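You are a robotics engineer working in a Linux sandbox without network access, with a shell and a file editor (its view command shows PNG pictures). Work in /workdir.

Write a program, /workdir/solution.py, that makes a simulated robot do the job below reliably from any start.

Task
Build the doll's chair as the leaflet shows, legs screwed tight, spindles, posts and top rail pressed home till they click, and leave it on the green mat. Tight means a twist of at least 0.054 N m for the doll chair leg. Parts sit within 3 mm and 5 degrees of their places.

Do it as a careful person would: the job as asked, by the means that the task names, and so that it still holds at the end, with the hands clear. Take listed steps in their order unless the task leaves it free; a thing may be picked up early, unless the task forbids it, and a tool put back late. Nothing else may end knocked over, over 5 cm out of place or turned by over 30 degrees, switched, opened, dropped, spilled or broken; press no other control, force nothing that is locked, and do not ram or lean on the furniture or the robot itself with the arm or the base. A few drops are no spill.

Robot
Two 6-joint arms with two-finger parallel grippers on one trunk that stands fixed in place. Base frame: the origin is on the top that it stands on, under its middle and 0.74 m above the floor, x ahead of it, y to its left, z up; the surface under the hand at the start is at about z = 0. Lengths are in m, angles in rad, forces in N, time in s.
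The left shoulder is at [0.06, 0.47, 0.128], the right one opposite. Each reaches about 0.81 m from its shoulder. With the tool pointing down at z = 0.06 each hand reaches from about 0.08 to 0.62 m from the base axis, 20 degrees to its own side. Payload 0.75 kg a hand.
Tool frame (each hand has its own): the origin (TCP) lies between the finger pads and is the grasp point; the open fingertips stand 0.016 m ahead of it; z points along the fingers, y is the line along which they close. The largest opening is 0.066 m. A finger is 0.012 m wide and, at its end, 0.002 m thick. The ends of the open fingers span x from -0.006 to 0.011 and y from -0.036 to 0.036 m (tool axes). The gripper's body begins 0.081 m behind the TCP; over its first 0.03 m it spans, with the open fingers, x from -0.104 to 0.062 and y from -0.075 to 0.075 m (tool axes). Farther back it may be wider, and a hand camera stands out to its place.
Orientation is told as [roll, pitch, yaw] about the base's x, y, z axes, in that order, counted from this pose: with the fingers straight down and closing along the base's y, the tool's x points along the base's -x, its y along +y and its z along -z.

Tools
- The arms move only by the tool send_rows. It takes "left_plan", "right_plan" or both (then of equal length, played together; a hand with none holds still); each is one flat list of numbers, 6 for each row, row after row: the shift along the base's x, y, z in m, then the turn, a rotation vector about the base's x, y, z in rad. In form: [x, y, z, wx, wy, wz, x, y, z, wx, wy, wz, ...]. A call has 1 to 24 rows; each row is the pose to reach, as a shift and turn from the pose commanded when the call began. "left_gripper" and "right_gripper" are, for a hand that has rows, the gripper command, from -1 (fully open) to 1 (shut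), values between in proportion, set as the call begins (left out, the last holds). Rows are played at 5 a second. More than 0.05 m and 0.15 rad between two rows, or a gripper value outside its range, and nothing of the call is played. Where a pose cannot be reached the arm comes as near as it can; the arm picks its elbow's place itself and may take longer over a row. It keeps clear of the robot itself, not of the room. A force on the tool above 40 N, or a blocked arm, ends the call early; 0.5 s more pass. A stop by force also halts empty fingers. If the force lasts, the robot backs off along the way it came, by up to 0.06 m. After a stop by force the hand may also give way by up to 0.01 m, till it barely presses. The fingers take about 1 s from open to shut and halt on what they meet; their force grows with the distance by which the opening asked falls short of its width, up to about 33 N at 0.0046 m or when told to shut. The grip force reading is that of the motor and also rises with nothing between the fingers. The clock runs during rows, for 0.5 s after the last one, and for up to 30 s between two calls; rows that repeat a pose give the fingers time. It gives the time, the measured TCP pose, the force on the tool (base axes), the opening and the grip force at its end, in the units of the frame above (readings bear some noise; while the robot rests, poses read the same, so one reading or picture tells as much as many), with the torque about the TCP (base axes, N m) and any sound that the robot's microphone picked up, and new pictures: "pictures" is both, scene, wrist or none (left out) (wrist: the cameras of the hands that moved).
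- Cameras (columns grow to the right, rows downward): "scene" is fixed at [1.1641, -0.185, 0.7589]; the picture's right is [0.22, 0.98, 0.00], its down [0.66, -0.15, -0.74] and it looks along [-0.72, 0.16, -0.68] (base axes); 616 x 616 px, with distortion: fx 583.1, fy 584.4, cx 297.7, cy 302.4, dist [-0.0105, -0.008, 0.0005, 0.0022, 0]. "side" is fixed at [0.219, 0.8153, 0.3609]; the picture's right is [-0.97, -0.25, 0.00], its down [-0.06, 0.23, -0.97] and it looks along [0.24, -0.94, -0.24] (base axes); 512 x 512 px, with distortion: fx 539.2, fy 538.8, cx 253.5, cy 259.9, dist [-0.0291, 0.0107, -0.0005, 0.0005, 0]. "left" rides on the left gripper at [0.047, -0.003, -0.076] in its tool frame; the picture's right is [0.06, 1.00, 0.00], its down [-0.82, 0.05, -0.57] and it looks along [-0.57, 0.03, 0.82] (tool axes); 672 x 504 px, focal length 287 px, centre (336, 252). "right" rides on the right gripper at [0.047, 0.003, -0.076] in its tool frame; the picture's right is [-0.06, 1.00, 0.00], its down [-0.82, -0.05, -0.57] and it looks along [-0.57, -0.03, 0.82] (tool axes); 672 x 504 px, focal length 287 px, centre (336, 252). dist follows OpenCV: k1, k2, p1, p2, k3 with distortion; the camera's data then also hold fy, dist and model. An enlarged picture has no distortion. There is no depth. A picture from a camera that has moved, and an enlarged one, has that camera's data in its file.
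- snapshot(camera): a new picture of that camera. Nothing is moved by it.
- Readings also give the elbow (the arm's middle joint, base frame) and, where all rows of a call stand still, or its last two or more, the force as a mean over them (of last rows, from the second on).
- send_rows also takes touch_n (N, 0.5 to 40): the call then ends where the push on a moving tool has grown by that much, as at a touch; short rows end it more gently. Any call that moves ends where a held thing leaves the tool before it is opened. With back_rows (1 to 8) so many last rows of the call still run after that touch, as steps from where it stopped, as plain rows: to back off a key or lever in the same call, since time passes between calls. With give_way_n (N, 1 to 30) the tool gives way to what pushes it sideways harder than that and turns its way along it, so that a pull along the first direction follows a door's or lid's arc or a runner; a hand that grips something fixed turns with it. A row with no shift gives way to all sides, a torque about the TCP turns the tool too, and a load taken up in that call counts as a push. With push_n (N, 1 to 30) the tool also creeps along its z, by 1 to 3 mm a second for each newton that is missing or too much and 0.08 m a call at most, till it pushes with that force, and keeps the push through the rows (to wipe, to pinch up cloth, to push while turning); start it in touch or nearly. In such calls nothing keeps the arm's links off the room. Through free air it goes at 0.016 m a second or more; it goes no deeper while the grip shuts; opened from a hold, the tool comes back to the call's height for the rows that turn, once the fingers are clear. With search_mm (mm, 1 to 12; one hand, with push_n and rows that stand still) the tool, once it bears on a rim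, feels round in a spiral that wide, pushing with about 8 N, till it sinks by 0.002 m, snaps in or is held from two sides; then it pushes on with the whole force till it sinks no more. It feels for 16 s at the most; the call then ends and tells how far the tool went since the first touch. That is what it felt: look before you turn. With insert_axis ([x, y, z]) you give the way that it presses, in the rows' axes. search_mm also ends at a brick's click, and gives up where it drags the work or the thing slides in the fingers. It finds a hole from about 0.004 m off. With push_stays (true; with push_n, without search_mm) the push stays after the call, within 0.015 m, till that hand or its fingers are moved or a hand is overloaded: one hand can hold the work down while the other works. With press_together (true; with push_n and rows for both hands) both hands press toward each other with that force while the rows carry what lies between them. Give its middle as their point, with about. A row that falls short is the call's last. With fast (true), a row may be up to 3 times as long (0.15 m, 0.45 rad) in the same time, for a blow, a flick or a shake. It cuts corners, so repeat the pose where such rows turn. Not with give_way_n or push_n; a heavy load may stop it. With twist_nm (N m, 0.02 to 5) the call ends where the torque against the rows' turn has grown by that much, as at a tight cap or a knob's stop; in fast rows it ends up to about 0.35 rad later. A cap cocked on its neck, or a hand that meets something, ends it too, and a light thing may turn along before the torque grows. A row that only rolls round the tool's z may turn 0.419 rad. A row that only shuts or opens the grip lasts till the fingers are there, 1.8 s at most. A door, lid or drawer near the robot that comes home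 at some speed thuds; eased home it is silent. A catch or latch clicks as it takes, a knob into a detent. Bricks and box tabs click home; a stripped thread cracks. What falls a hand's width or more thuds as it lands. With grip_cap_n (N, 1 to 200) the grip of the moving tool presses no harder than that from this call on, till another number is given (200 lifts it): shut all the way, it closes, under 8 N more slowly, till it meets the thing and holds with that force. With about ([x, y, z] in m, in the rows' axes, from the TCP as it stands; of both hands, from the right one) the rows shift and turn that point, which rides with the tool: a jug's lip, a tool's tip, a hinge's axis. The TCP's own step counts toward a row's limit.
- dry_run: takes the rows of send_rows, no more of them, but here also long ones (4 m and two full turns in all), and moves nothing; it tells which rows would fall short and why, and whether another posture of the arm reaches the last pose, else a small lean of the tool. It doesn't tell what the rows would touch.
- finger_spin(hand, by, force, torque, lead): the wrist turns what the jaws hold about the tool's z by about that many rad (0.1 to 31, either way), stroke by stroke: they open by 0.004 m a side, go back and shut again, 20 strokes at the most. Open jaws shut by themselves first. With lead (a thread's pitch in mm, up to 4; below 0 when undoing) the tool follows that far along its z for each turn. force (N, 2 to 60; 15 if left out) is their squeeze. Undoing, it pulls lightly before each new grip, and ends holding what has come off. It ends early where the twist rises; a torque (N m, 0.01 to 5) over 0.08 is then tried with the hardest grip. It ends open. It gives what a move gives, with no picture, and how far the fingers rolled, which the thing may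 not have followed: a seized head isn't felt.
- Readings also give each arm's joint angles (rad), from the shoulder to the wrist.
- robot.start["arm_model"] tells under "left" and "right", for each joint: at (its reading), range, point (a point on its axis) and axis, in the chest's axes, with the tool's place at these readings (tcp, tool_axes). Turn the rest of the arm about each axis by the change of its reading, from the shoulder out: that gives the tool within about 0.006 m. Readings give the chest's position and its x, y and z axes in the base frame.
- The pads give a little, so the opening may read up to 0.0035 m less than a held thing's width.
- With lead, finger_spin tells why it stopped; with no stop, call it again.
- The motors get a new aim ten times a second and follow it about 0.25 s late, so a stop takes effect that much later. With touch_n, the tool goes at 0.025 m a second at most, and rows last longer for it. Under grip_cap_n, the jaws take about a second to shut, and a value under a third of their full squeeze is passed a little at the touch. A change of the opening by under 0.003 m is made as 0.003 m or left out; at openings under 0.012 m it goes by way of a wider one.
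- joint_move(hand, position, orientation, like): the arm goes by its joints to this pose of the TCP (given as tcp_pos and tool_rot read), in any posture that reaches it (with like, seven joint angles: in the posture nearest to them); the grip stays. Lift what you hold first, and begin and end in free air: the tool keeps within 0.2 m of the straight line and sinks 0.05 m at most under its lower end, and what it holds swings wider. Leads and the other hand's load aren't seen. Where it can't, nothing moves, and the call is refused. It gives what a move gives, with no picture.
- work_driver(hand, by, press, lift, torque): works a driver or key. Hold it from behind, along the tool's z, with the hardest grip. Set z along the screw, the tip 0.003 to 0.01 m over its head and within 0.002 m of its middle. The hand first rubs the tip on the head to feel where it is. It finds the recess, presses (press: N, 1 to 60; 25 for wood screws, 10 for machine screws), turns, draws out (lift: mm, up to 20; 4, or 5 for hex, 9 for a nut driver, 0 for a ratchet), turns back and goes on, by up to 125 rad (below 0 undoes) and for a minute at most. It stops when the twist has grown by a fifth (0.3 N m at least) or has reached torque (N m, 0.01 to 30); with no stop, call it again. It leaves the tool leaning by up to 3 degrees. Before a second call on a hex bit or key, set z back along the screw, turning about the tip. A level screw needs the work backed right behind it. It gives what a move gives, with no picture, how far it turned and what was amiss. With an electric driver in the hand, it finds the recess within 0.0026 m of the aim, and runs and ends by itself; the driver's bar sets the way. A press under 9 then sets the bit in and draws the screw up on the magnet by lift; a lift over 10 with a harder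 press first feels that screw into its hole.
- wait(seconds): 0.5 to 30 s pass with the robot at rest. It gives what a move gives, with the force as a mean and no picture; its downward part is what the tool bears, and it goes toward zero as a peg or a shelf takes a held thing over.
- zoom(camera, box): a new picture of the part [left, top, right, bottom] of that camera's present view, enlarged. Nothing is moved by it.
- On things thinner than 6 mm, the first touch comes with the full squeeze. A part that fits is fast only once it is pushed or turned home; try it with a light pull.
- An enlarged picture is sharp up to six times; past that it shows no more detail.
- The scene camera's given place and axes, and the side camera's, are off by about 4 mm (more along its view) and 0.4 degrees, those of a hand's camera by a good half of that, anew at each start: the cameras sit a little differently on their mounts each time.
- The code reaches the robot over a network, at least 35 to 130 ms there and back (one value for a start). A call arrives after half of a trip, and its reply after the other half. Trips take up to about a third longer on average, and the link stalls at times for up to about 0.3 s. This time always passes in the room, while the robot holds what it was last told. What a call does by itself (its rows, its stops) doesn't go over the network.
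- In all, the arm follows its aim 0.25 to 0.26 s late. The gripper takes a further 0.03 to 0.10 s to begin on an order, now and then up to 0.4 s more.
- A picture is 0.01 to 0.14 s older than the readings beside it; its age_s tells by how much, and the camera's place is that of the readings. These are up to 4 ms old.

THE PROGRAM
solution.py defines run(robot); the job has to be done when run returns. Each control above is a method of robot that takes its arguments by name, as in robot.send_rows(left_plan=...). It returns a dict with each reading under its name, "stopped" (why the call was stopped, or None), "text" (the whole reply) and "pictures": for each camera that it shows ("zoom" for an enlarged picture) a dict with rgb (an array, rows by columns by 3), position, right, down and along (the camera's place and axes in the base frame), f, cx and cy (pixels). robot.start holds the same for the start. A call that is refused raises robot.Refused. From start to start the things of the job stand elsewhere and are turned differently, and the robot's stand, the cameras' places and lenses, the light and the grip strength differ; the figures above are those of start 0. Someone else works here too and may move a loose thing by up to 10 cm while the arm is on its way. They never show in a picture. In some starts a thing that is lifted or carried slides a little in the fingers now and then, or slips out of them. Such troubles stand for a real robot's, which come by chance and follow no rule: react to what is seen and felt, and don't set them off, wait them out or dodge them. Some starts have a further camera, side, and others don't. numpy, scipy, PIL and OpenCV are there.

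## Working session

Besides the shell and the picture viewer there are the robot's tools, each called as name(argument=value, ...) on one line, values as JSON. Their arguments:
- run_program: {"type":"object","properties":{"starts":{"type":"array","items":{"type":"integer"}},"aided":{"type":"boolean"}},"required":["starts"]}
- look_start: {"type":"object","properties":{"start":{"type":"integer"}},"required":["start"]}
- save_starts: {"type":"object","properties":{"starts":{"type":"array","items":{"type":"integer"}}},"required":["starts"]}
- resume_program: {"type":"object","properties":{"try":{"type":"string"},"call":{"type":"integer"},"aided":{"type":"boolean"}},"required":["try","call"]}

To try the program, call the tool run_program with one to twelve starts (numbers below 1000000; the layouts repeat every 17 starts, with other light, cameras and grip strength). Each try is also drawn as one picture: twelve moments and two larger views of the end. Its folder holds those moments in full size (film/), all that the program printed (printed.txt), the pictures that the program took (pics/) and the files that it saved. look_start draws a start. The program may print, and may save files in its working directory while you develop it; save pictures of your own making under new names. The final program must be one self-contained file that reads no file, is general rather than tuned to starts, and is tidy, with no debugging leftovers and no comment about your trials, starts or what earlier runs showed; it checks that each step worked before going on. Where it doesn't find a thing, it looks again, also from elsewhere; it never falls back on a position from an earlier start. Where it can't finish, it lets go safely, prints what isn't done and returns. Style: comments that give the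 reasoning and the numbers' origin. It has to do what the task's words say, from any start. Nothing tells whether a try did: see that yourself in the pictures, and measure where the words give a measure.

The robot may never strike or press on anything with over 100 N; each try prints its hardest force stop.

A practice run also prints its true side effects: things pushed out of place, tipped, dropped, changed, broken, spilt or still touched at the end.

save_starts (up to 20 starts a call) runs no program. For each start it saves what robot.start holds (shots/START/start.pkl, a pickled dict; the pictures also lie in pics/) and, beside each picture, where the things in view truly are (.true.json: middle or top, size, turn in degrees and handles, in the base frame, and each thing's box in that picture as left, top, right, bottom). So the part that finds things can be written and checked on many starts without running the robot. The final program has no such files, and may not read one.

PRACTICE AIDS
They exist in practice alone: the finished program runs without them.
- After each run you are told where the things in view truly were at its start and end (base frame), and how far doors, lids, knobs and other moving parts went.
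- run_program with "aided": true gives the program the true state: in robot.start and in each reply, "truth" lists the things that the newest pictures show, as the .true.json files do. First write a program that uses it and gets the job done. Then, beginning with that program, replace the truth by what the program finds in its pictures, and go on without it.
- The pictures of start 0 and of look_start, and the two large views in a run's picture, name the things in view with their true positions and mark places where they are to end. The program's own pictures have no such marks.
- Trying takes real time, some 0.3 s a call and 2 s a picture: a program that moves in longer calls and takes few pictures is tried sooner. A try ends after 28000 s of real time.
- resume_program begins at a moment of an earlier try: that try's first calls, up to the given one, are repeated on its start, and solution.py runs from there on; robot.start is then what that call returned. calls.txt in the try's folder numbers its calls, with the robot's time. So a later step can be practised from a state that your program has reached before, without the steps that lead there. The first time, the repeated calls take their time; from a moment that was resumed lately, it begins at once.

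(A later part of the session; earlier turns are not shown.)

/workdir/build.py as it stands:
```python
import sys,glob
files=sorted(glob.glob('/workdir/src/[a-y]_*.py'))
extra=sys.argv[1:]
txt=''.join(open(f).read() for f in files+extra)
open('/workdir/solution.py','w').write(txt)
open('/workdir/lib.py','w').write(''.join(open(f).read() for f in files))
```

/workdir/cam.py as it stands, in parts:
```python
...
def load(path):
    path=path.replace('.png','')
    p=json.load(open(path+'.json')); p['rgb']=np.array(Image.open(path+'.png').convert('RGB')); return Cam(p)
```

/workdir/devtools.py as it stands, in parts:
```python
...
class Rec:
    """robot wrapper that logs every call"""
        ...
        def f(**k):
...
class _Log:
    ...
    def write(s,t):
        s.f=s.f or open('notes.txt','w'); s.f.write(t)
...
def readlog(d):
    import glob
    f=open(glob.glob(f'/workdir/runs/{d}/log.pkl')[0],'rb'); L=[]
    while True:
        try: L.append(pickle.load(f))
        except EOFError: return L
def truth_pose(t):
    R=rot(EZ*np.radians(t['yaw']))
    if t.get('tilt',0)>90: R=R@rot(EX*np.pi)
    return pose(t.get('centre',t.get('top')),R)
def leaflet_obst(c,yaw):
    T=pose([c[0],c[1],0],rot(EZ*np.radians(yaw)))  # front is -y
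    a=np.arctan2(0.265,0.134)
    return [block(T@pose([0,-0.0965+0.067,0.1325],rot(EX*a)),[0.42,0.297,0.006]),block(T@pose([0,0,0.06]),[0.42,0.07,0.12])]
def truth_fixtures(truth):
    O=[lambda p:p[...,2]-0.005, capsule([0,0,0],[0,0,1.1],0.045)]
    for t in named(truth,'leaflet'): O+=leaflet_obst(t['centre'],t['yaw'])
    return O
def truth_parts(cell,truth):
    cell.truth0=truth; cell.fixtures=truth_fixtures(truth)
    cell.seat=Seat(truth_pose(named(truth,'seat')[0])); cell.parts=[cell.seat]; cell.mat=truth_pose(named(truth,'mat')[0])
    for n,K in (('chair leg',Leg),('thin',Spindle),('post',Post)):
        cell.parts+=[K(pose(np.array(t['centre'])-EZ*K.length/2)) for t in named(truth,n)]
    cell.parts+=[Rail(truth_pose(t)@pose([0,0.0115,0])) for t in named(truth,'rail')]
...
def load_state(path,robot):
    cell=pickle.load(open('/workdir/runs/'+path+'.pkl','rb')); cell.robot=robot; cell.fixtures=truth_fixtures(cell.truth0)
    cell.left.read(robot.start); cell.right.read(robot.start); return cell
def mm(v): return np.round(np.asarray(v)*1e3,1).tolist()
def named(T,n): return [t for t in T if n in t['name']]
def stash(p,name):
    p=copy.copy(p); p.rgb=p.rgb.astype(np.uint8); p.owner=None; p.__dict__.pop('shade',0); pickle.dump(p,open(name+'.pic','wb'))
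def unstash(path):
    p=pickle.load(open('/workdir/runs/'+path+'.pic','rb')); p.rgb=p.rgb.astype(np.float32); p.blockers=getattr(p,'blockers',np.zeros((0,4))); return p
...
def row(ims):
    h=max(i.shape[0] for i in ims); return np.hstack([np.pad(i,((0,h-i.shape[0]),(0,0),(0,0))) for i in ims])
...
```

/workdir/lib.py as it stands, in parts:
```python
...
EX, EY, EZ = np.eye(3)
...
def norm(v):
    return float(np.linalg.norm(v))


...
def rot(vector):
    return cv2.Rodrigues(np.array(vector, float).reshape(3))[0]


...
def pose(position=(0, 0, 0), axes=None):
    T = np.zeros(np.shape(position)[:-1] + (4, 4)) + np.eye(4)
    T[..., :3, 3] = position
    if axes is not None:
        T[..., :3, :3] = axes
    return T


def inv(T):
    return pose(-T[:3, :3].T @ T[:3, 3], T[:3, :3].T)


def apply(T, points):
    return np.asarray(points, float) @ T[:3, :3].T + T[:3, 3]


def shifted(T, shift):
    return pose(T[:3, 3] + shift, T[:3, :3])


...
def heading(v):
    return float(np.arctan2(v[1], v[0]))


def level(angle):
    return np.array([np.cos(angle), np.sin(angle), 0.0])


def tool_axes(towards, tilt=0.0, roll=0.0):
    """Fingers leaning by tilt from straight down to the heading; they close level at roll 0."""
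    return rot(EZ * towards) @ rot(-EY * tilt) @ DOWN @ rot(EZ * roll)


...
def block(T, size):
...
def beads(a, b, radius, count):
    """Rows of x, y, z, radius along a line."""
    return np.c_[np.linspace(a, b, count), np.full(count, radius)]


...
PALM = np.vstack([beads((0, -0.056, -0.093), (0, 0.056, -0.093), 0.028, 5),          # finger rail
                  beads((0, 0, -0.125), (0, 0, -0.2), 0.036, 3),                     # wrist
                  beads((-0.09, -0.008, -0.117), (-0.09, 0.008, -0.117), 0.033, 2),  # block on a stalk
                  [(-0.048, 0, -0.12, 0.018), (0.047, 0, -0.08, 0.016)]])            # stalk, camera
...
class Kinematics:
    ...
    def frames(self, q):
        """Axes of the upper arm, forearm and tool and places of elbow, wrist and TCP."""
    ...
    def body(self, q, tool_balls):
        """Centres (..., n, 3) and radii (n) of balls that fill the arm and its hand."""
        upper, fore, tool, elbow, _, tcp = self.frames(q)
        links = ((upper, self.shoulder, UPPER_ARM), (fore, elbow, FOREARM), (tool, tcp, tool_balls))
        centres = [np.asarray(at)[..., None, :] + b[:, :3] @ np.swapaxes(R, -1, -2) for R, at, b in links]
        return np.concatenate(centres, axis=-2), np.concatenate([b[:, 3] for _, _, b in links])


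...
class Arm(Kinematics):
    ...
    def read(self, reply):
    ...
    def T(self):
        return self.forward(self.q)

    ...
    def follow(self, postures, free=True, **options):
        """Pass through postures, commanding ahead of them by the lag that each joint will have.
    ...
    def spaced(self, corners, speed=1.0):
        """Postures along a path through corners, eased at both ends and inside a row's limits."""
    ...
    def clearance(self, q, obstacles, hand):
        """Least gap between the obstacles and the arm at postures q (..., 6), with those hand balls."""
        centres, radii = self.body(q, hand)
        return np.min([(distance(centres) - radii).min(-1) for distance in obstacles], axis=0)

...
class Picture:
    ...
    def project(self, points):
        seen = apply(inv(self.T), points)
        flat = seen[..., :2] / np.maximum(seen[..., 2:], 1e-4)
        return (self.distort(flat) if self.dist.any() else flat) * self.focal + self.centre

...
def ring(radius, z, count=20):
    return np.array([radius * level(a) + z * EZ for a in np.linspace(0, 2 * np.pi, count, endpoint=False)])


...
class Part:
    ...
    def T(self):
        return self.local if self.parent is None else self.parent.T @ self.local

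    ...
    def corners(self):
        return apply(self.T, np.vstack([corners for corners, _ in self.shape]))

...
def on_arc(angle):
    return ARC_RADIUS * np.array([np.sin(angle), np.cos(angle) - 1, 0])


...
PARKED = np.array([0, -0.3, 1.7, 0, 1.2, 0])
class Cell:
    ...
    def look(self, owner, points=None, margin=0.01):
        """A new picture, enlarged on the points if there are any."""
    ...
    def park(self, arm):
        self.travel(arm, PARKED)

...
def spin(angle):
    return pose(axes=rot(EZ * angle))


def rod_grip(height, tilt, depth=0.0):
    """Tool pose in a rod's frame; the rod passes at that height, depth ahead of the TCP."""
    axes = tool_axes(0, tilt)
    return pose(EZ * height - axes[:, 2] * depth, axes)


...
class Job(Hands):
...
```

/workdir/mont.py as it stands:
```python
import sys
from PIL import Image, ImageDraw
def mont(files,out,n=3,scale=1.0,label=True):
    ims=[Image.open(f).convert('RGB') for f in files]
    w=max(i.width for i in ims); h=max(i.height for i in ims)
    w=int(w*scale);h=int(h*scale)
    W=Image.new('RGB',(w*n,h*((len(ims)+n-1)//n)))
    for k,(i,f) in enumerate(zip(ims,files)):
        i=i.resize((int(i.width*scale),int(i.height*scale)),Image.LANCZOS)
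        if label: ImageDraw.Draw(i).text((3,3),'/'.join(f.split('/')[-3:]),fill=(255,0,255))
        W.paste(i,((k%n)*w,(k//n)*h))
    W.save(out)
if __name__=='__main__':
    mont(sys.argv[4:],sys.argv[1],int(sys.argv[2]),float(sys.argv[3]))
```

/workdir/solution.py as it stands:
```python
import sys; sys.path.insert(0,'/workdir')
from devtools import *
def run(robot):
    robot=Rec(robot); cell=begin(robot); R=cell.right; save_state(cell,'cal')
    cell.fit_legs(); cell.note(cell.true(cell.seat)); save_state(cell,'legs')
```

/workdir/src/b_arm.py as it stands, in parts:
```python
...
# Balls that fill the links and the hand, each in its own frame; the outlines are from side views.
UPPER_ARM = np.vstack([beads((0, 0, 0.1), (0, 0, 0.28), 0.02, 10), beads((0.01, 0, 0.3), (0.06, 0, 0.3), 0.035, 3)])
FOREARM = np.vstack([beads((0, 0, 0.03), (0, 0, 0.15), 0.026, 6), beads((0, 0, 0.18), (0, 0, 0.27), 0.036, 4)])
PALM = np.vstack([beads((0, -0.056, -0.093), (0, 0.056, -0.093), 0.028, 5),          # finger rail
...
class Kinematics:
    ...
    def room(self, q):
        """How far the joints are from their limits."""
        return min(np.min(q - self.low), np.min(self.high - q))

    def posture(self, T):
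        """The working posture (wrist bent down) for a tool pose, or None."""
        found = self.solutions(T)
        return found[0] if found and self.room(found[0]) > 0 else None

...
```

View /workdir/runs/019_start6/film.png

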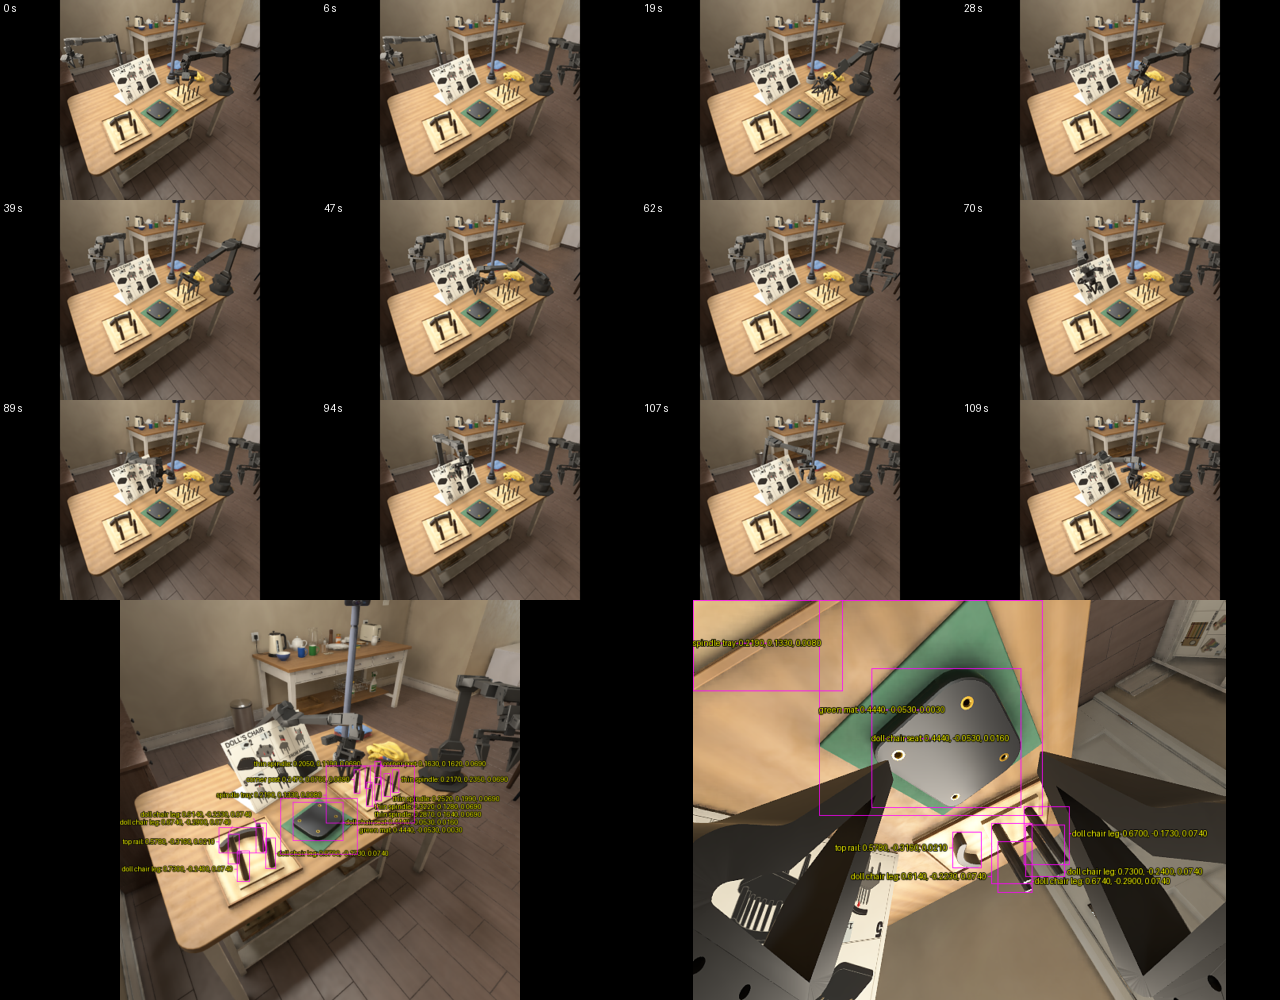

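```bash
cd /workdir && cat > t1.py <<'EOF'
from devtools import *
L=readlog('019_start0'); c=pickle.load(open('runs/019_start0/cal.pkl','rb')); R=c.right
F=truth_fixtures(c.truth0)
for n in range(276,286):
    r=L[n][2]; R.read(r); C,rad=R.body(R.q,PALM)
    d=np.array([f(C)-rad for f in F[2:]]); i=np.unravel_index(d.argmin(),d.shape)
    print(n,L[n][0],R.q.round(2),mm(R.T[:3,3]),mm(d.min()),i,mm(C[i[1]]))
print(named(c.truth0,'leaflet'))
EOF
python3 t1.py; ls runs/019_start0/film; python3 mont.py view/a.png 3 0.7 shots/0/pics/*side*.png $(ls shots/*/pics/*side*.png | sed -n '2,6p')
```

```text
276 zoom [0.7  0.14 1.61 0.2  0.81 2.94] [428.5, -125.6, 200.4] 105.3 (0, 17) [235.9, -332.6, 393.3]
277 send_rows [ 0.47  0.64  1.26 -1.24  0.42  1.33] [699.4, -252.3, 142.3] 31.0 (0, 12) [266.2, -375.8, 330.3]
278 zoom [ 0.47  0.64  1.26 -1.24  0.42  1.33] [699.4, -252.3, 142.3] 31.0 (0, 12) [266.2, -375.8, 330.3]
279 zoom [ 0.47  0.64  1.26 -1.24  0.42  1.33] [699.4, -252.3, 142.3] 31.0 (0, 12) [266.2, -375.8, 330.3]
280 send_rows [ 0.44  0.83  0.97 -0.99  0.45  1.06] [744.0, -246.7, 129.4] 11.3 (0, 12) [299.3, -368.0, 285.3]
281 send_rows [ 0.44  0.83  0.97 -1.    0.44  1.07] [743.1, -247.6, 123.7] 11.1 (0, 11) [284.4, -374.9, 303.0]
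282 send_rows [ 0.43  0.83  0.97 -1.    0.45  1.06] [744.2, -250.2, 123.0] 10.5 (0, 11) [285.2, -375.5, 302.4]
283 send_rows [ 0.43  0.83  0.97 -1.    0.45  1.07] [744.1, -250.6, 122.2] 10.5 (0, 11) [285.2, -375.6, 302.4]
284 send_rows [ 0.43  0.81  0.91 -0.87  0.5   0.93] [745.0, -252.0, 155.4] 10.5 (0, 12) [296.7, -371.1, 291.2]
285 send_rows [ 0.43  0.8   0.91 -0.87  0.5   0.93] [744.9, -252.3, 157.8] 10.6 (0, 12) [296.2, -371.4, 292.1]
[{'name': 'leaflet', 'centre': [0.189, -0.297, 0.133], 'size': [0.42, 0.193, 0.265], 'yaw': 144.0, 'tilt': 0, 'foot_top_z': [0.0, 0.265]}]
00_0s.png
01_28s.png
02_55s.png
03_89s.png
04_116s.png
05_156s.png
06_204s.png
07_244s.png
08_309s.png
09_397s.png
10_499s.png
11_593s.png
```

View /workdir/runs/019_start0/film.png

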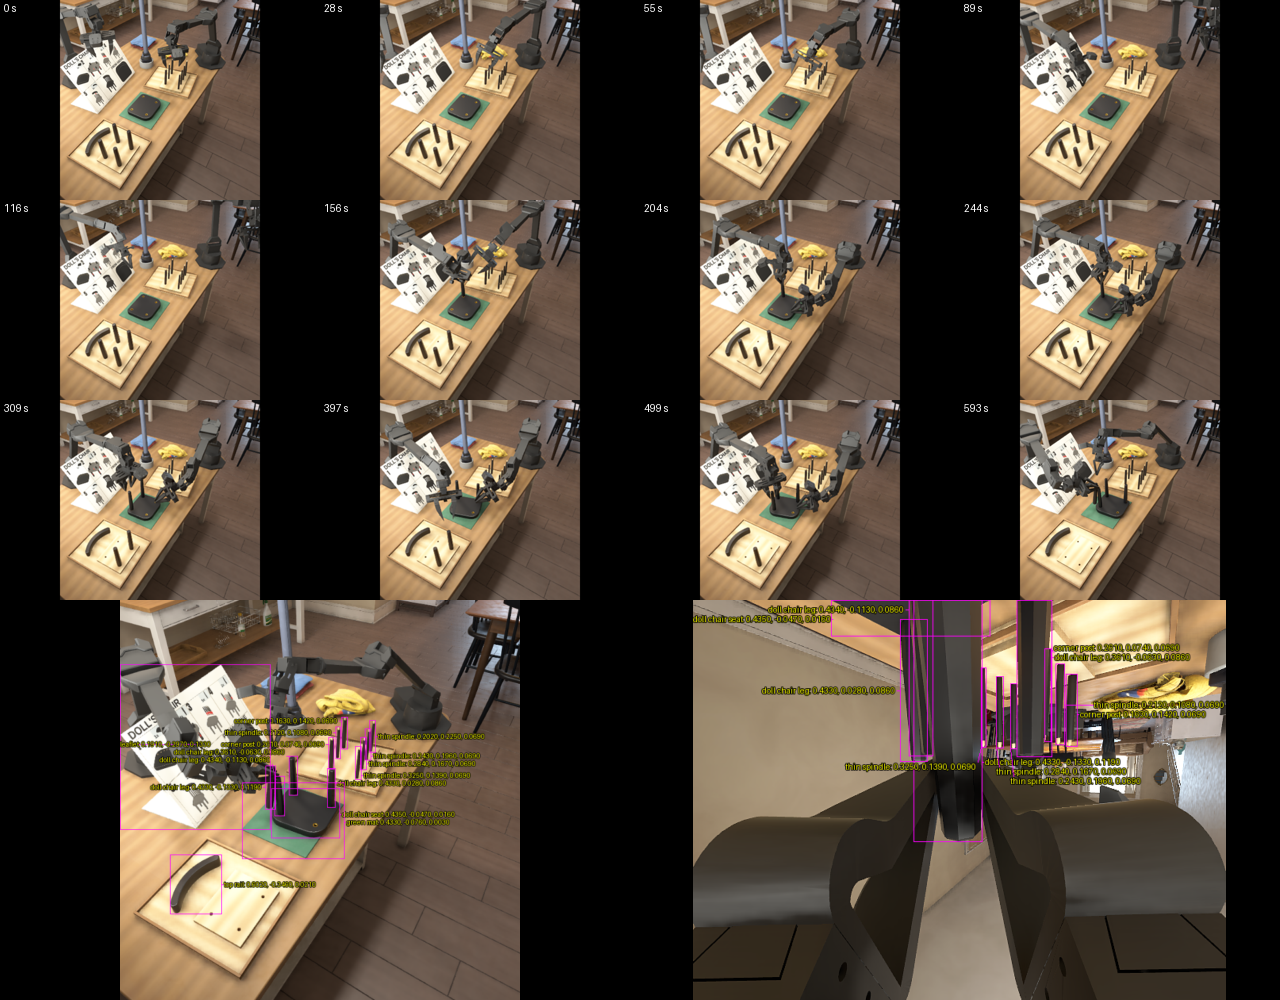

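```bash
cd /workdir && cat > t1.py <<'EOF'
from devtools import *
def edge(c,yaw):
    T=pose([c[0],c[1],0],rot(EZ*np.radians(yaw))); return apply(T,np.linspace([-.21,.0375,.265],[.21,.0375,.265],421))
L=readlog('019_start0'); c=pickle.load(open('runs/019_start0/cal.pkl','rb')); R=c.right
for n in (277,280,281,283,284,285):
    R.read(L[n][2]); up=R.frames(R.q)[0]; E=(edge([.189,-.297],144)-R.shoulder)@up
    print(n,[mm(E[np.argmin(abs(E[:,1]-y))]) for y in (-.025,0,.025)])
for s in (0,1,2,3,5,6,8,10,12,13,14,15,16):
    import glob,json
    for f in glob.glob(f'shots/{s}/pics/*.true.json'):
        t=named(json.load(open(f))['things'],'leaflet')
        if t: print(s,t[0]['centre'],t[0]['yaw']); break
EOF
python3 t1.py
```

```text
277 [[92.2, -24.6, 242.7], [81.6, 0.1, 234.6], [71.1, 24.7, 226.5]]
280 [[49.6, -25.2, 258.8], [39.8, -0.0, 248.1], [30.1, 25.1, 237.3]]
281 [[48.8, -25.1, 258.9], [39.1, 0.1, 248.2], [29.5, 25.2, 237.4]]
283 [[48.5, -25.0, 259.5], [38.8, 0.1, 248.7], [29.1, 25.1, 237.8]]
284 [[56.2, -25.4, 258.5], [46.1, -0.3, 247.8], [36.0, 24.7, 237.2]]
285 [[57.1, -25.3, 258.3], [47.0, -0.3, 247.7], [36.9, 24.7, 237.1]]
0 [0.189, -0.297, 0.133] 144.0
2 [0.192, -0.283, 0.133] 124.0
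3 [0.165, -0.247, 0.133] 126.0
5 [0.166, -0.22, 0.133] 135.0
8 [0.18, -0.284, 0.133] 143.0
10 [0.226, -0.294, 0.133] 137.0
12 [0.262, -0.337, 0.133] 136.0
13 [0.21, -0.298, 0.133] 131.0
14 [0.152, -0.264, 0.133] 144.0
15 [0.219, -0.322, 0.133] 142.0
16 [0.29, -0.344, 0.133] 130.0
```

View /workdir/view/a.png

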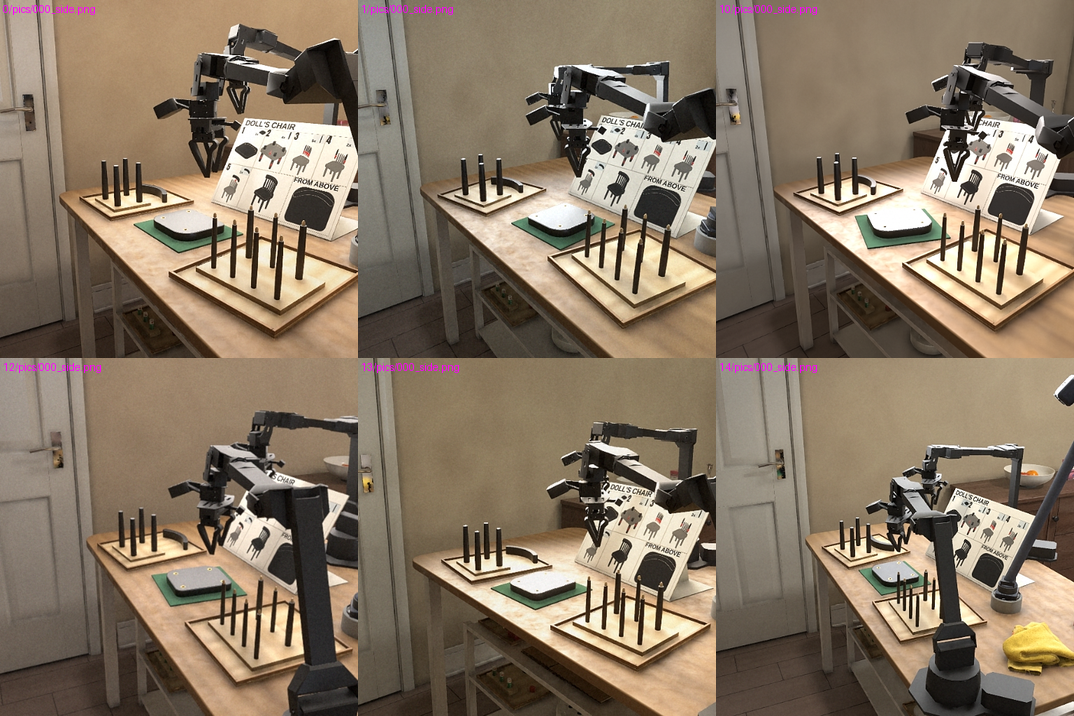

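```bash
cd /workdir && python3 - <<'EOF'
p='/workdir/src/b_arm.py'; s=open(p).read()
s=s.replace("UPPER_ARM = np.vstack([beads((0, 0, 0.1), (0, 0, 0.28), 0.02, 10),","UPPER_ARM = np.vstack([beads((0.003, 0, 0.1), (0.009, 0, 0.28), 0.026, 10),")
open(p,'w').write(s)
EOF
python3 build.py; cat >> devtools.py <<'EOF'
LEAF={1:([0.15,-0.25],135),6:([0.19,-0.29],140)}
class Fake:
    def __init__(s,n):
        import glob,json
        s.start=pickle.load(open(f'/workdir/shots/{n}/start.pkl','rb')); s.n=s.t=0; T=[]
        for f in sorted(glob.glob(f'/workdir/shots/{n}/pics/*.true.json')):
            for t in json.load(open(f))['things']:
                if not any(t['name']==u['name'] and t.get('centre')==u.get('centre') for u in T): T.append(t)
        s.truth=T
def fake_cell(n):
    r=Fake(n); c=Job(r); truth_parts(c,r.truth); c.left.q=c.right.q=PARKED; return c
SHOTS=(0,1,2,3,5,6,8,10,12,13,14,15,16)
EOF
cat > t1.py <<'EOF'
from devtools import *
for n in SHOTS:
    c=fake_cell(n); R=c.right
    if len(c.fixtures)<3: continue
    leg=max((p for p in c.parts if p.name=='leg'),key=lambda p:norm(p.T[:3,3]-R.shoulder)); out=[]
    for tilt in (0.7,0.85,1.0,1.15,1.3,1.45):
        best=(-99,)
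        for a in np.radians(np.arange(-60,90,5)):
            G=leg.T@spin(a)@rod_grip(.116,tilt,0.004); q=R.posture(G); q2=R.posture(shifted(G,EZ*.02))
            if q is not None and q2 is not None: best=max(best,(round(R.clearance(np.array([q,q2]),c.fixtures[2:],PALM).min()*1e3),round(np.degrees(a)),round(q[4],2)))
        out.append(best)
    print(n,round(norm((leg.T[:3,3]-R.shoulder)[:2]),3),out)
EOF
python3 t1.py
```

```text
0 0.717 [(-99,), (2, 15, 0.65), (10, 5, 0.46), (13, 5, 0.3), (13, 5, 0.32), (9, 10, 0.43)]
2 0.694 [(-14, 20, 0.86), (8, 25, 0.56), (19, 25, 0.29), (22, 30, 0.21), (20, 25, 0.25), (12, 25, 0.48)]
3 0.722 [(-99,), (-17, 20, 0.68), (1, 20, 0.38), (7, 25, 0.22), (6, 25, 0.24), (5, 60, 0.99)]
5 0.702 [(-7, 10, 0.94), (2, 55, 1.03), (14, 20, 0.3), (19, 65, 1.02), (30, 70, 1.12), (33, 70, 1.12)]
8 0.728 [(-99,), (-8, 20, 0.71), (4, 5, 0.48), (7, 5, 0.3), (7, 5, 0.29), (4, 5, 0.44)]
10 0.741 [(-99,), (-99,), (-10, 10, 0.47), (-4, 0, 0.39), (-3, 0, 0.34), (-5, 5, 0.38)]
12 0.744 [(-99,), (-99,), (-6, 20, 0.47), (2, 10, 0.25), (-1, 5, 0.29), (0, 15, 0.31)]
13 0.733 [(-99,), (-20, 10, 0.75), (1, 20, 0.44), (4, 25, 0.29), (4, 5, 0.22), (5, 20, 0.37)]
14 0.699 [(-1, 25, 0.89), (14, 10, 0.62), (20, 20, 0.29), (23, 10, 0.26), (21, 15, 0.26), (18, 10, 0.51)]
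15 0.735 [(-99,), (-24, 20, 0.78), (1, 10, 0.44), (5, 5, 0.26), (5, 5, 0.23), (2, 10, 0.35)]
16 0.715 [(-99,), (-2, 5, 0.72), (3, 15, 0.35), (7, 10, 0.21), (6, 10, 0.26), (3, -5, 0.63)]
```

```bash
cd /workdir && cat > solution.py <<'EOF'
import sys; sys.path.insert(0,'/workdir')
from devtools import *
def run(robot):
    robot=Rec(robot); n=0 if abs(named(robot.start['truth'],'seat')[0]['yaw']-139)<3 else 3
    cell=load_state(f'019_start{n}/cal',robot); R=cell.right; L=cell.left
    lf=named(cell.truth0,'leaflet')[0]; T=pose([*lf['centre'][:2],0],rot(EZ*np.radians(lf['yaw'])))
    cell.park(R); box=apply(T,[[x,y,z] for x in(-.21,.21) for y in (-.1,.1) for z in (0,.265)])
    stash(cell.look(cell.scene,box),'scene'); stash(cell.look(R),'r')
    for k,q in enumerate(([-1.0,0.1,1.3,0,0.3,0],[-1.6,0.0,1.4,0.8,0.5,0])):
        L.follow(L.spaced([L.q,np.array(q)*[1,1,1,1,1,1]])); stash(cell.look(L),f'l{k}')
    cell.park(L)
    for h in (0.2,0.35,0.55,0.9):
        def Q(a): return np.array([h,a,1.62-a,0,0.3,0])
        R.follow(R.spaced([R.q,Q(0.3)])); a=0.5
        while R.clearance(Q(a+0.01),cell.fixtures[2:],PALM)>0.018 and a<1.2: a+=0.01
        R.follow(R.spaced([R.q,Q(a)]))
        for i in range(25):
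            a+=0.012; r=R.follow([Q(a)],free=False)
            if 'leant' in r['text'] or r['stopped']: break
        up=R.frames(R.q)[0]; E=(apply(T,np.linspace([-.21,.0375,.265],[.21,.0375,.265],421))-R.shoulder)@up
        print(h,R.q[1].round(3),mm(a-R.q[1]),[mm(E[np.argmin(abs(E[:,1]-y))]) for y in (0,.02)],r['text'][-40:].replace('\n',' '))
        if h==0.35: stash(cell.look(cell.scene,[R.frames(R.q)[3]],0.15),'touch'); cell.look(cell.scene)
        R.follow(R.spaced([R.q,Q(0.3)]))
EOF
```

```text
(no output)
```

resume_program(try="019_start0", call=51, aided=true)

```text
start 0: the program ran to its end; ended at 196 s after 55 calls; force stops 0; side effects: none; picture: runs/020_start0/film.png
truly, at the start (base frame, m): green mat top [0.434, -0.086, 0.005], turned 139.0 degrees; doll chair seat middle [0.434, -0.086, 0.016], turned 139.0 degrees; doll chair leg middle [0.743, -0.251, 0.074], turned 139.0 degrees; doll chair leg middle [0.675, -0.192, 0.074], turned 139.0 degrees; doll chair leg middle [0.694, -0.308, 0.074], turned 139.0 degrees; doll chair leg middle [0.626, -0.249, 0.074], turned 139.0 degrees; corner post middle [0.261, 0.074, 0.069], turned 145.0 degrees; thin spindle middle [0.325, 0.139, 0.069], turned 145.0 degrees; thin spindle middle [0.284, 0.167, 0.069], turned 145.0 degrees; thin spindle middle [0.212, 0.108, 0.069], turned 145.0 degrees; thin spindle middle [0.243, 0.196, 0.069], turned 145.0 degrees; thin spindle middle [0.202, 0.225, 0.069], turned 145.0 degrees; corner post middle [0.163, 0.142, 0.069], turned 145.0 degrees; top rail middle [0.602, -0.345, 0.021], turned 139.0 degrees; spindle tray middle [0.223, 0.124, 0.008], turned 145.0 degrees; leaflet middle [0.189, -0.297, 0.133], turned 144.0 degrees
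truly, at the end (base frame, m): green mat top [0.434, -0.086, 0.005], turned 139.0 degrees; doll chair seat middle [0.434, -0.086, 0.016], turned 139.0 degrees; doll chair leg middle [0.743, -0.251, 0.074], turned 139.0 degrees; doll chair leg middle [0.675, -0.192, 0.074], turned 139.0 degrees; doll chair leg middle [0.694, -0.308, 0.074], turned 139.0 degrees; doll chair leg middle [0.626, -0.249, 0.074], turned 139.0 degrees; corner post middle [0.261, 0.074, 0.069], turned 145.0 degrees; thin spindle middle [0.325, 0.139, 0.069], turned 145.0 degrees; thin spindle middle [0.284, 0.167, 0.069], turned 145.0 degrees; thin spindle middle [0.212, 0.108, 0.069], turned 145.0 degrees; thin spindle middle [0.243, 0.196, 0.069], turned 145.0 degrees; thin spindle middle [0.202, 0.225, 0.069], turned 145.0 degrees; corner post middle [0.163, 0.142, 0.069], turned 145.0 degrees; top rail middle [0.602, -0.345, 0.021], turned 139.0 degrees; green mat middle [0.434, -0.086, 0.003], turned 139.0 degrees; spindle tray middle [0.223, 0.124, 0.008], turned 145.0 degrees
0.2 0.792 6.2 [[77.4, 0.3, 275.8], [64.4, 19.9, 262.5]] , 1.0, -0.0001], [-0.0001, 0.0001, 1.0]]
0.35 0.807 3.1 [[53.6, -0.4, 256.2], [43.7, 20.1, 245.7]] , 1.0, -0.0001], [-0.0001, 0.0001, 1.0]]
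0.55 0.794 7.7 [[40.3, -0.3, 238.4], [34.2, 19.9, 232.1]] [0.0, 1.0, -0.0001], [0.0, 0.0001, 1.0]]
0.9 0.761 0.5 [[36.4, -0.5, 225.5], [35.5, 20.5, 224.6]] , 1.0, -0.0001], [-0.0001, 0.0001, 1.0]]
```

```bash
cd /workdir && cat runs/020_start0/notes.txt; cat > t1.py <<'EOF'
from devtools import *
T=pose([.189,-.297,0],rot(EZ*np.radians(144))); ims=[]
for n in ('scene','touch','l0','l1'):
    p=unstash('020_start0/'+n); im=p.rgb[...,::-1].astype(np.uint8).copy()
    P=p.project(apply(T,[[-.21,.0375,.265],[.21,.0375,.265],[.21,-.0965,0],[-.21,-.0965,0],[.21,.0965,0],[-.21,.0965,0]]))
    for u in P: cv2.circle(im,tuple(np.clip(u,-1e4,1e4).round().astype(int).tolist()),3,(255,0,255),1)
    ims.append(im)
a,b=row(ims[:2]),row(ims[2:]); cv2.imwrite('view/a.png',np.vstack([np.pad(a,((0,0),(0,b.shape[1]-a.shape[1]),(0,0))),b]))
EOF
python3 t1.py
```

```text
   >> 21 send_rows ['the right upper arm leant on something, up to 5 N']
   >> 22 send_rows ['the right upper arm leant on something, up to 6 N']
   >> 34 send_rows ['the right upper arm leant on something, up to 4 N']
   >> 37 send_rows ['the right upper arm leant on something, up to 8 N']
   >> 45 send_rows ['the right upper arm leant on something, up to 4 N']
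   >> 46 send_rows ['the right upper arm leant on something, up to 5 N']
   >> 54 send_rows ['the right upper arm leant on something, up to 7 N']
   >> 55 send_rows ['the right upper arm leant on something, up to 7 N']
```

View /workdir/view/a.png

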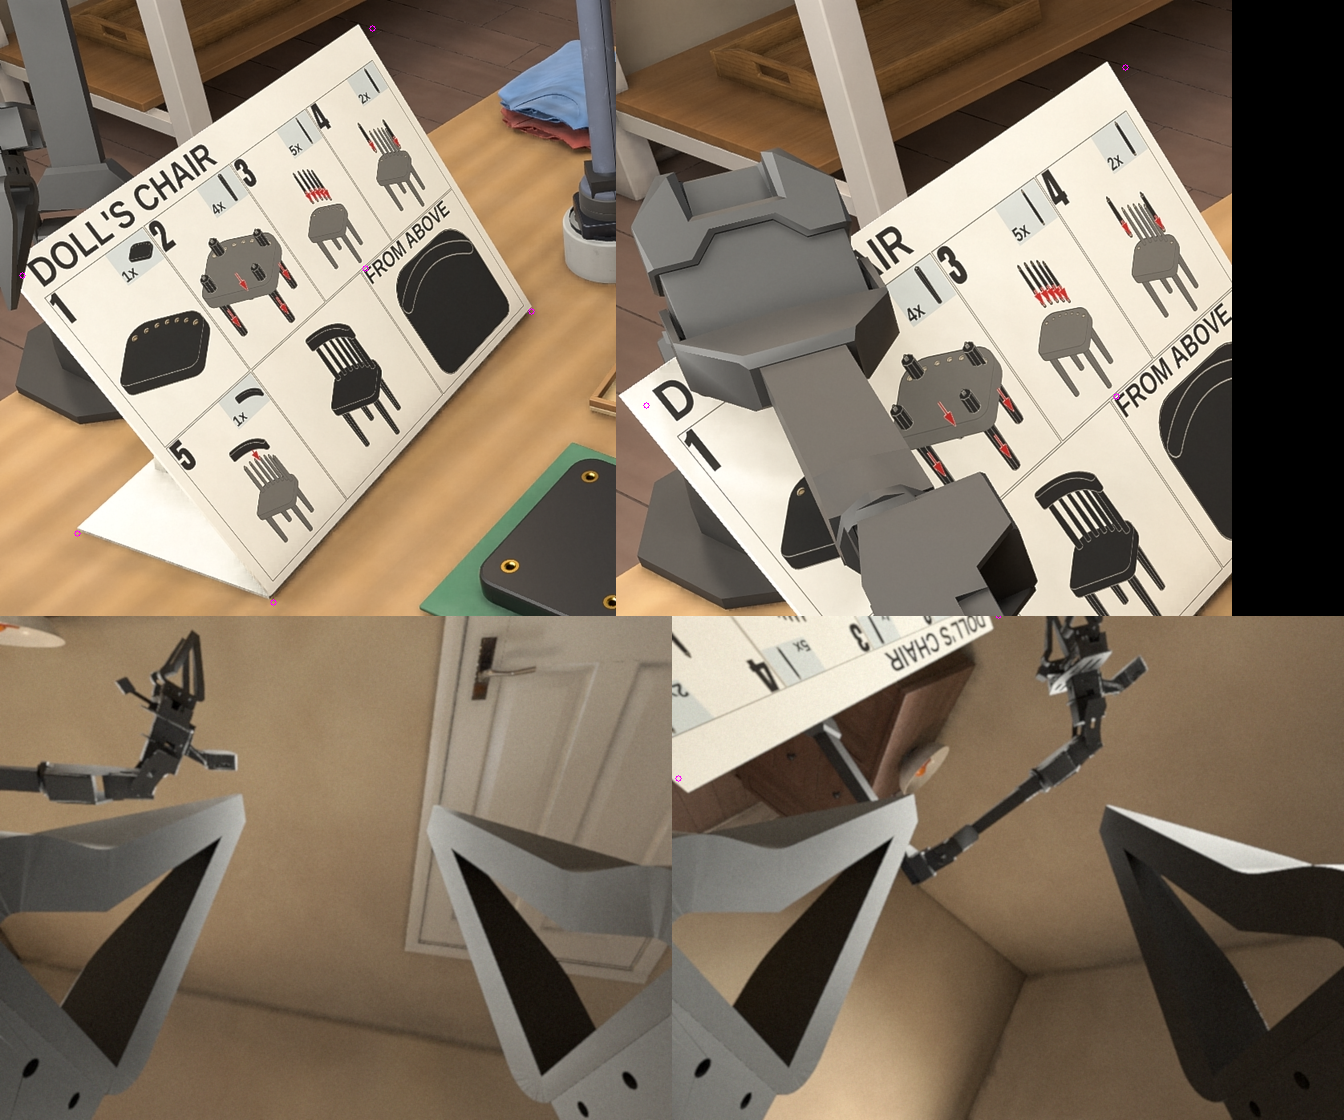

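```bash
cd /workdir && cat > t1.py <<'EOF'
from devtools import *
T=pose([.189,-.297,0],rot(EZ*np.radians(144)))
p=unstash('020_start0/scene')
px=np.array([[359,24],[17,272],[270,598],[533,309],[77,529]])
def M(x):
    a=x[3]; return apply(T@pose([x[0],x[1],0],rot(EZ*x[2])),[[-.21,-.0965+.297*np.cos(a),.297*np.sin(a)+x[4]],[.21,-.0965+.297*np.cos(a),.297*np.sin(a)+x[4]],[.21,-.0965,x[4]],[-.21,-.0965,x[4]],[.21,x[5],.002]])
r=least_squares(lambda x:(p.project(M(x))-px).ravel(),[0,0,0,1.08,.002,.0965]); print(r.x,r.fun.round(1)); print(mm(apply(inv(T),M(r.x))))
top=M(r.x)[:2]
L=readlog('020_start0'); c=pickle.load(open('runs/019_start0/cal.pkl','rb')); R=c.right
for n in (21,34,45,54):
  for k in (n-1,n):
    R.read(L[k][2]); up=R.frames(R.q)[0]; E=(np.linspace(*top,421)-R.shoulder)@up
    print(k,R.q[:2].round(3),[mm(E[np.argmin(abs(E[:,1]-y))][[0,2]]) for y in (-.04,-.02,0,.02,.04)])
EOF
python3 t1.py
```

```text
[ 0.00239149 -0.19149594  3.14513681  2.06891293  0.0031119  -0.28937723] [ 4.1  2.6 -2.9 -0.2  2.7 -0.8 -3.6 -2.  -0.2  0.5]
[[211.5, 47.6, 264.0], [-208.5, 46.2, 264.0], [-207.9, -95.7, 3.1], [212.0, -94.3, 3.1], [-208.6, 97.1, 2.0]]
20 [0.201 0.787] [[92.2, 287.7], [84.4, 279.8], [70.9, 266.0], [57.7, 252.7], [44.1, 238.9]]
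21 [0.2   0.792] [[90.7, 288.2], [83.0, 280.3], [70.0, 266.9], [56.4, 253.0], [42.9, 239.1]]
33 [0.35  0.797] [[68.5, 267.4], [58.6, 257.0], [49.0, 247.0], [39.0, 236.6], [29.4, 226.7]]
34 [0.35  0.807] [[66.0, 268.0], [56.1, 257.5], [46.6, 247.5], [36.7, 237.0], [27.2, 226.9]]
44 [0.548 0.784] [[48.7, 242.8], [42.4, 236.5], [36.2, 230.2], [30.2, 224.1], [24.0, 217.8]]
45 [0.549 0.794] [[46.3, 243.3], [40.1, 236.9], [33.9, 230.5], [27.7, 224.1], [21.8, 218.0]]
53 [0.897 0.755] [[33.6, 220.1], [32.7, 219.1], [31.7, 218.2], [30.8, 217.2], [29.8, 216.2]]
54 [0.898 0.761] [[32.1, 220.3], [31.2, 219.3], [30.2, 218.3], [29.3, 217.4], [28.4, 216.5]]
```

```bash
cd /workdir && python3 - <<'EOF'
p='/workdir/src/b_arm.py'; s=open(p).read()
a=s.index("UPPER_ARM = "); b=s.index("FOREARM = ")
s=s[:a]+"UPPER_ARM = np.vstack([beads((0, 0, 0.1), (0, 0, 0.25), 0.031, 9), [(0.03, 0, 0.295, 0.048), (0.06, 0, 0.3, 0.033)]])\n"+s[b:]
open(p,'w').write(s)
p='/workdir/devtools.py'; s=open(p).read()
a=s.index("    a=np.arctan2(0.265,0.134)"); b=s.index("def truth_fixtures")
s=s[:a]+"    a=np.arctan2(0.261,0.142)\n    return [block(T@pose([0,-0.024,0.1335],rot(EX*a)),[0.42,0.297,0.002]),block(T@pose([0,0.03,0.06]),[0.42,0.13,0.12])]\n"+s[b:]
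open(p,'w').write(s)
EOF
python3 build.py; cat > t1.py <<'EOF'
from devtools import *
for n in SHOTS:
    c=fake_cell(n); R=c.right
    if len(c.fixtures)<3: continue
    legs=sorted((p for p in c.parts if p.name=='leg'),key=lambda p:-norm(p.T[:3,3]-R.shoulder)); out=[]
    for leg,h,d,pull in ((legs[0],.112,0,0),(legs[0],.123,.008,0),(legs[1],.112,0,0),(legs[0],.115,0.003,.035)):
      best=(-99,)
      for tilt in (0.85,1.0,1.15,1.3,1.45):
        for a in np.radians(np.arange(-60,90,5)):
            G=shifted(leg.T,-pull*level(heading(leg.T[:3,3]-R.shoulder)))@spin(a)@rod_grip(h,tilt,d); q=R.posture(G); q2=R.posture(shifted(G,EZ*.02))
            if q is not None and q2 is not None: best=max(best,(round(R.clearance(np.array([q,q2]),c.fixtures[2:],PALM).min()*1e3),tilt,round(np.degrees(a)),round(q[4],2)))
      out.append(best)
    rail=c.parts[-1]; best=(-99,)
    for tilt in np.arange(-1,1.1,.2):
        for a in (0,np.pi):
          for u in (-.3,0,.3):
            G=rail.T@pose(on_arc(u)+EZ*.008,rot(-EZ*u))@spin(a)@pose(axes=tool_axes(0,tilt)); q=R.posture(G)
            if q is not None and u==0: best=max(best,(round(R.clearance(q,c.fixtures[2:],PALM)*1e3),round(tilt,1)))
    print(n,round(norm((legs[0].T[:3,3]-R.shoulder)[:2]),3),out,'rail',best)
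EOF
python3 t1.py
```

```text
0 0.717 [(7, 1.3, 10, 0.23), (15, 1.3, 10, 0.23), (35, 1.0, 25, 0.21), (33, 1.0, 20, 0.24)] rail (37, 0.6)
2 0.694 [(13, 1.15, 30, 0.21), (22, 1.15, 30, 0.22), (34, 1.0, 35, 0.23), (39, 1.15, 30, 0.22)] rail (36, 0.6)
3 0.722 [(-2, 1.3, 25, 0.24), (8, 1.3, 25, 0.24), (22, 1.15, 35, 0.26), (26, 1.15, 30, 0.3)] rail (37, 0.4)
5 0.702 [(22, 1.45, 70, 1.12), (26, 1.15, 10, 0.23), (36, 1.0, 30, 0.22), (44, 1.0, 15, 0.22)] rail (35, 1.0)
8 0.728 [(1, 1.3, 5, 0.29), (8, 1.15, 10, 0.2), (33, 1.0, 25, 0.22), (26, 1.3, 20, 0.25)] rail (35, 0.8)
10 0.741 [(-13, 1.45, 0, 0.44), (-6, 1.3, 5, 0.24), (28, 1.15, 30, 0.2), (16, 1.15, 5, 0.23)] rail (5, 0.6)
12 0.744 [(-6, 1.15, 10, 0.25), (-1, 1.3, 5, 0.29), (20, 1.3, 15, 0.29), (14, 1.3, 10, 0.25)] rail (39, 0.6)
13 0.733 [(-3, 1.45, 20, 0.37), (6, 1.3, 5, 0.22), (21, 1.3, 25, 0.24), (22, 1.3, 5, 0.29)] rail (52, 0.6)
14 0.699 [(19, 1.3, 15, 0.26), (27, 1.3, 15, 0.26), (48, 1.0, 35, 0.21), (46, 1.0, 30, 0.26)] rail (43, 0.8)
15 0.735 [(-3, 1.3, 5, 0.23), (5, 1.3, 5, 0.23), (25, 1.3, 15, 0.27), (22, 1.15, 5, 0.2)] rail (29, 0.8)
16 0.715 [(5, 1.15, 10, 0.21), (15, 1.15, 10, 0.22), (39, 1.0, 25, 0.2), (35, 1.0, 20, 0.23)] rail (39, 0.6)
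```

```bash
cd /workdir && cat > t1.py <<'EOF'
from devtools import *
def rect(T,x0,x1,y0,y1): 
    c=apply(T,[[x0,y0,0],[x1,y0,0],[x1,y1,0],[x0,y1,0]]); c[:,2]=0; return np.vstack([np.linspace(c[i],c[(i+1)%4],60) for i in range(4)])
def gap(A,B): return round(np.linalg.norm(A[:,None]-B,axis=2).min()*1e3)
im=np.full((4*330,4*400,3),255,np.uint8)
for k,n in enumerate(SHOTS):
    c=fake_cell(n); T=c.truth0; legs=named(T,'chair leg'); g=pose(np.mean([l['centre'] for l in legs],0),truth_pose(dict(legs[0],tilt=0))[:3,:3])
    tray=g@pose([0,.048,0]); tt=named(T,'leg tray')
    A=rect(tray,-.125,.125,-.145,.145); M=rect(c.mat,-.11,.11,-.1,.1); lf=named(T,'leaflet'); P=[A,M]
    d=-level(heading(g[:3,3]-c.right.shoulder))
    out=[n,mm(apply(inv(tray),tt[0]['centre'])[:2]) if tt else None,'rail',mm((inv(tray)@c.parts[-1].T)[:2,3]),round(np.degrees(heading((inv(tray)@c.parts[-1].T)[:3,0]))),'mat',gap(A,M),gap(A+d*.03,M)]
    if lf: B=rect(truth_pose(lf[0]),-.21,.21,-.097,.097); P.append(B); out+=['leaflet',gap(A,B),gap(A+d*.03,B),'mat-leaflet',gap(M,B)]
    st=named(T,'spindle tray')
    if st: S=rect(truth_pose(st[0]),-.125,.125,-.145,.145); P.append(S); out+=['mat-sp',gap(M,S)]
    print(*out)
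    P+=[p.corners() for p in c.parts]+[ring(.01,0)+c.right.shoulder,ring(.045,0)]
    for Q in P:
        for u in Q: cv2.circle(im,(int(k%4*400+200-u[1]*380),int(k//4*330+320-u[0]*380)),0,(0,0,0))
    cv2.putText(im,str(n),(k%4*400+10,k//4*330+40),0,1,(0,0,255))
cv2.imwrite('view/a.png',im)
EOF
python3 t1.py
```

```text
0 None rail [-0.1, 89.3] 0 mat 62 47 leaflet 55 27 mat-leaflet 109 mat-sp 48
1 None rail [1.1, 89.7] 0 mat 85 67 mat-sp 24
2 None rail [0.3, 90.0] 0 mat 46 34 leaflet 101 71 mat-leaflet 80
3 None rail [4.5, 127.3] -12 mat 60 46 leaflet 113 83 mat-leaflet 111
5 None rail [-14.5, 87.8] -23 mat 39 29 leaflet 70 41 mat-leaflet 24 mat-sp 38
6 None rail [0.1, 89.9] 0 mat 28 17 mat-sp 35
8 None rail [0.3, 90.2] 0 mat 46 30 leaflet 76 50 mat-leaflet 117 mat-sp 95
10 None rail [18.9, 92.0] -23 mat 37 18 leaflet 59 32 mat-leaflet 91 mat-sp 29
12 None rail [-2.7, 118.8] 0 mat 62 45 leaflet 74 48 mat-leaflet 90 mat-sp 79
13 None rail [-16.2, 127.8] 11 mat 24 12 leaflet 101 74 mat-leaflet 114 mat-sp 102
14 None rail [3.7, 55.2] -169 mat 23 8 leaflet 59 31 mat-leaflet 106 mat-sp 43
15 None rail [-0.1, 90.3] 0 mat 91 75 leaflet 55 27 mat-leaflet 80 mat-sp 25
16 None rail [-0.2, 90.1] 0 mat 40 25 leaflet 55 26 mat-leaflet 74 mat-sp 66
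```

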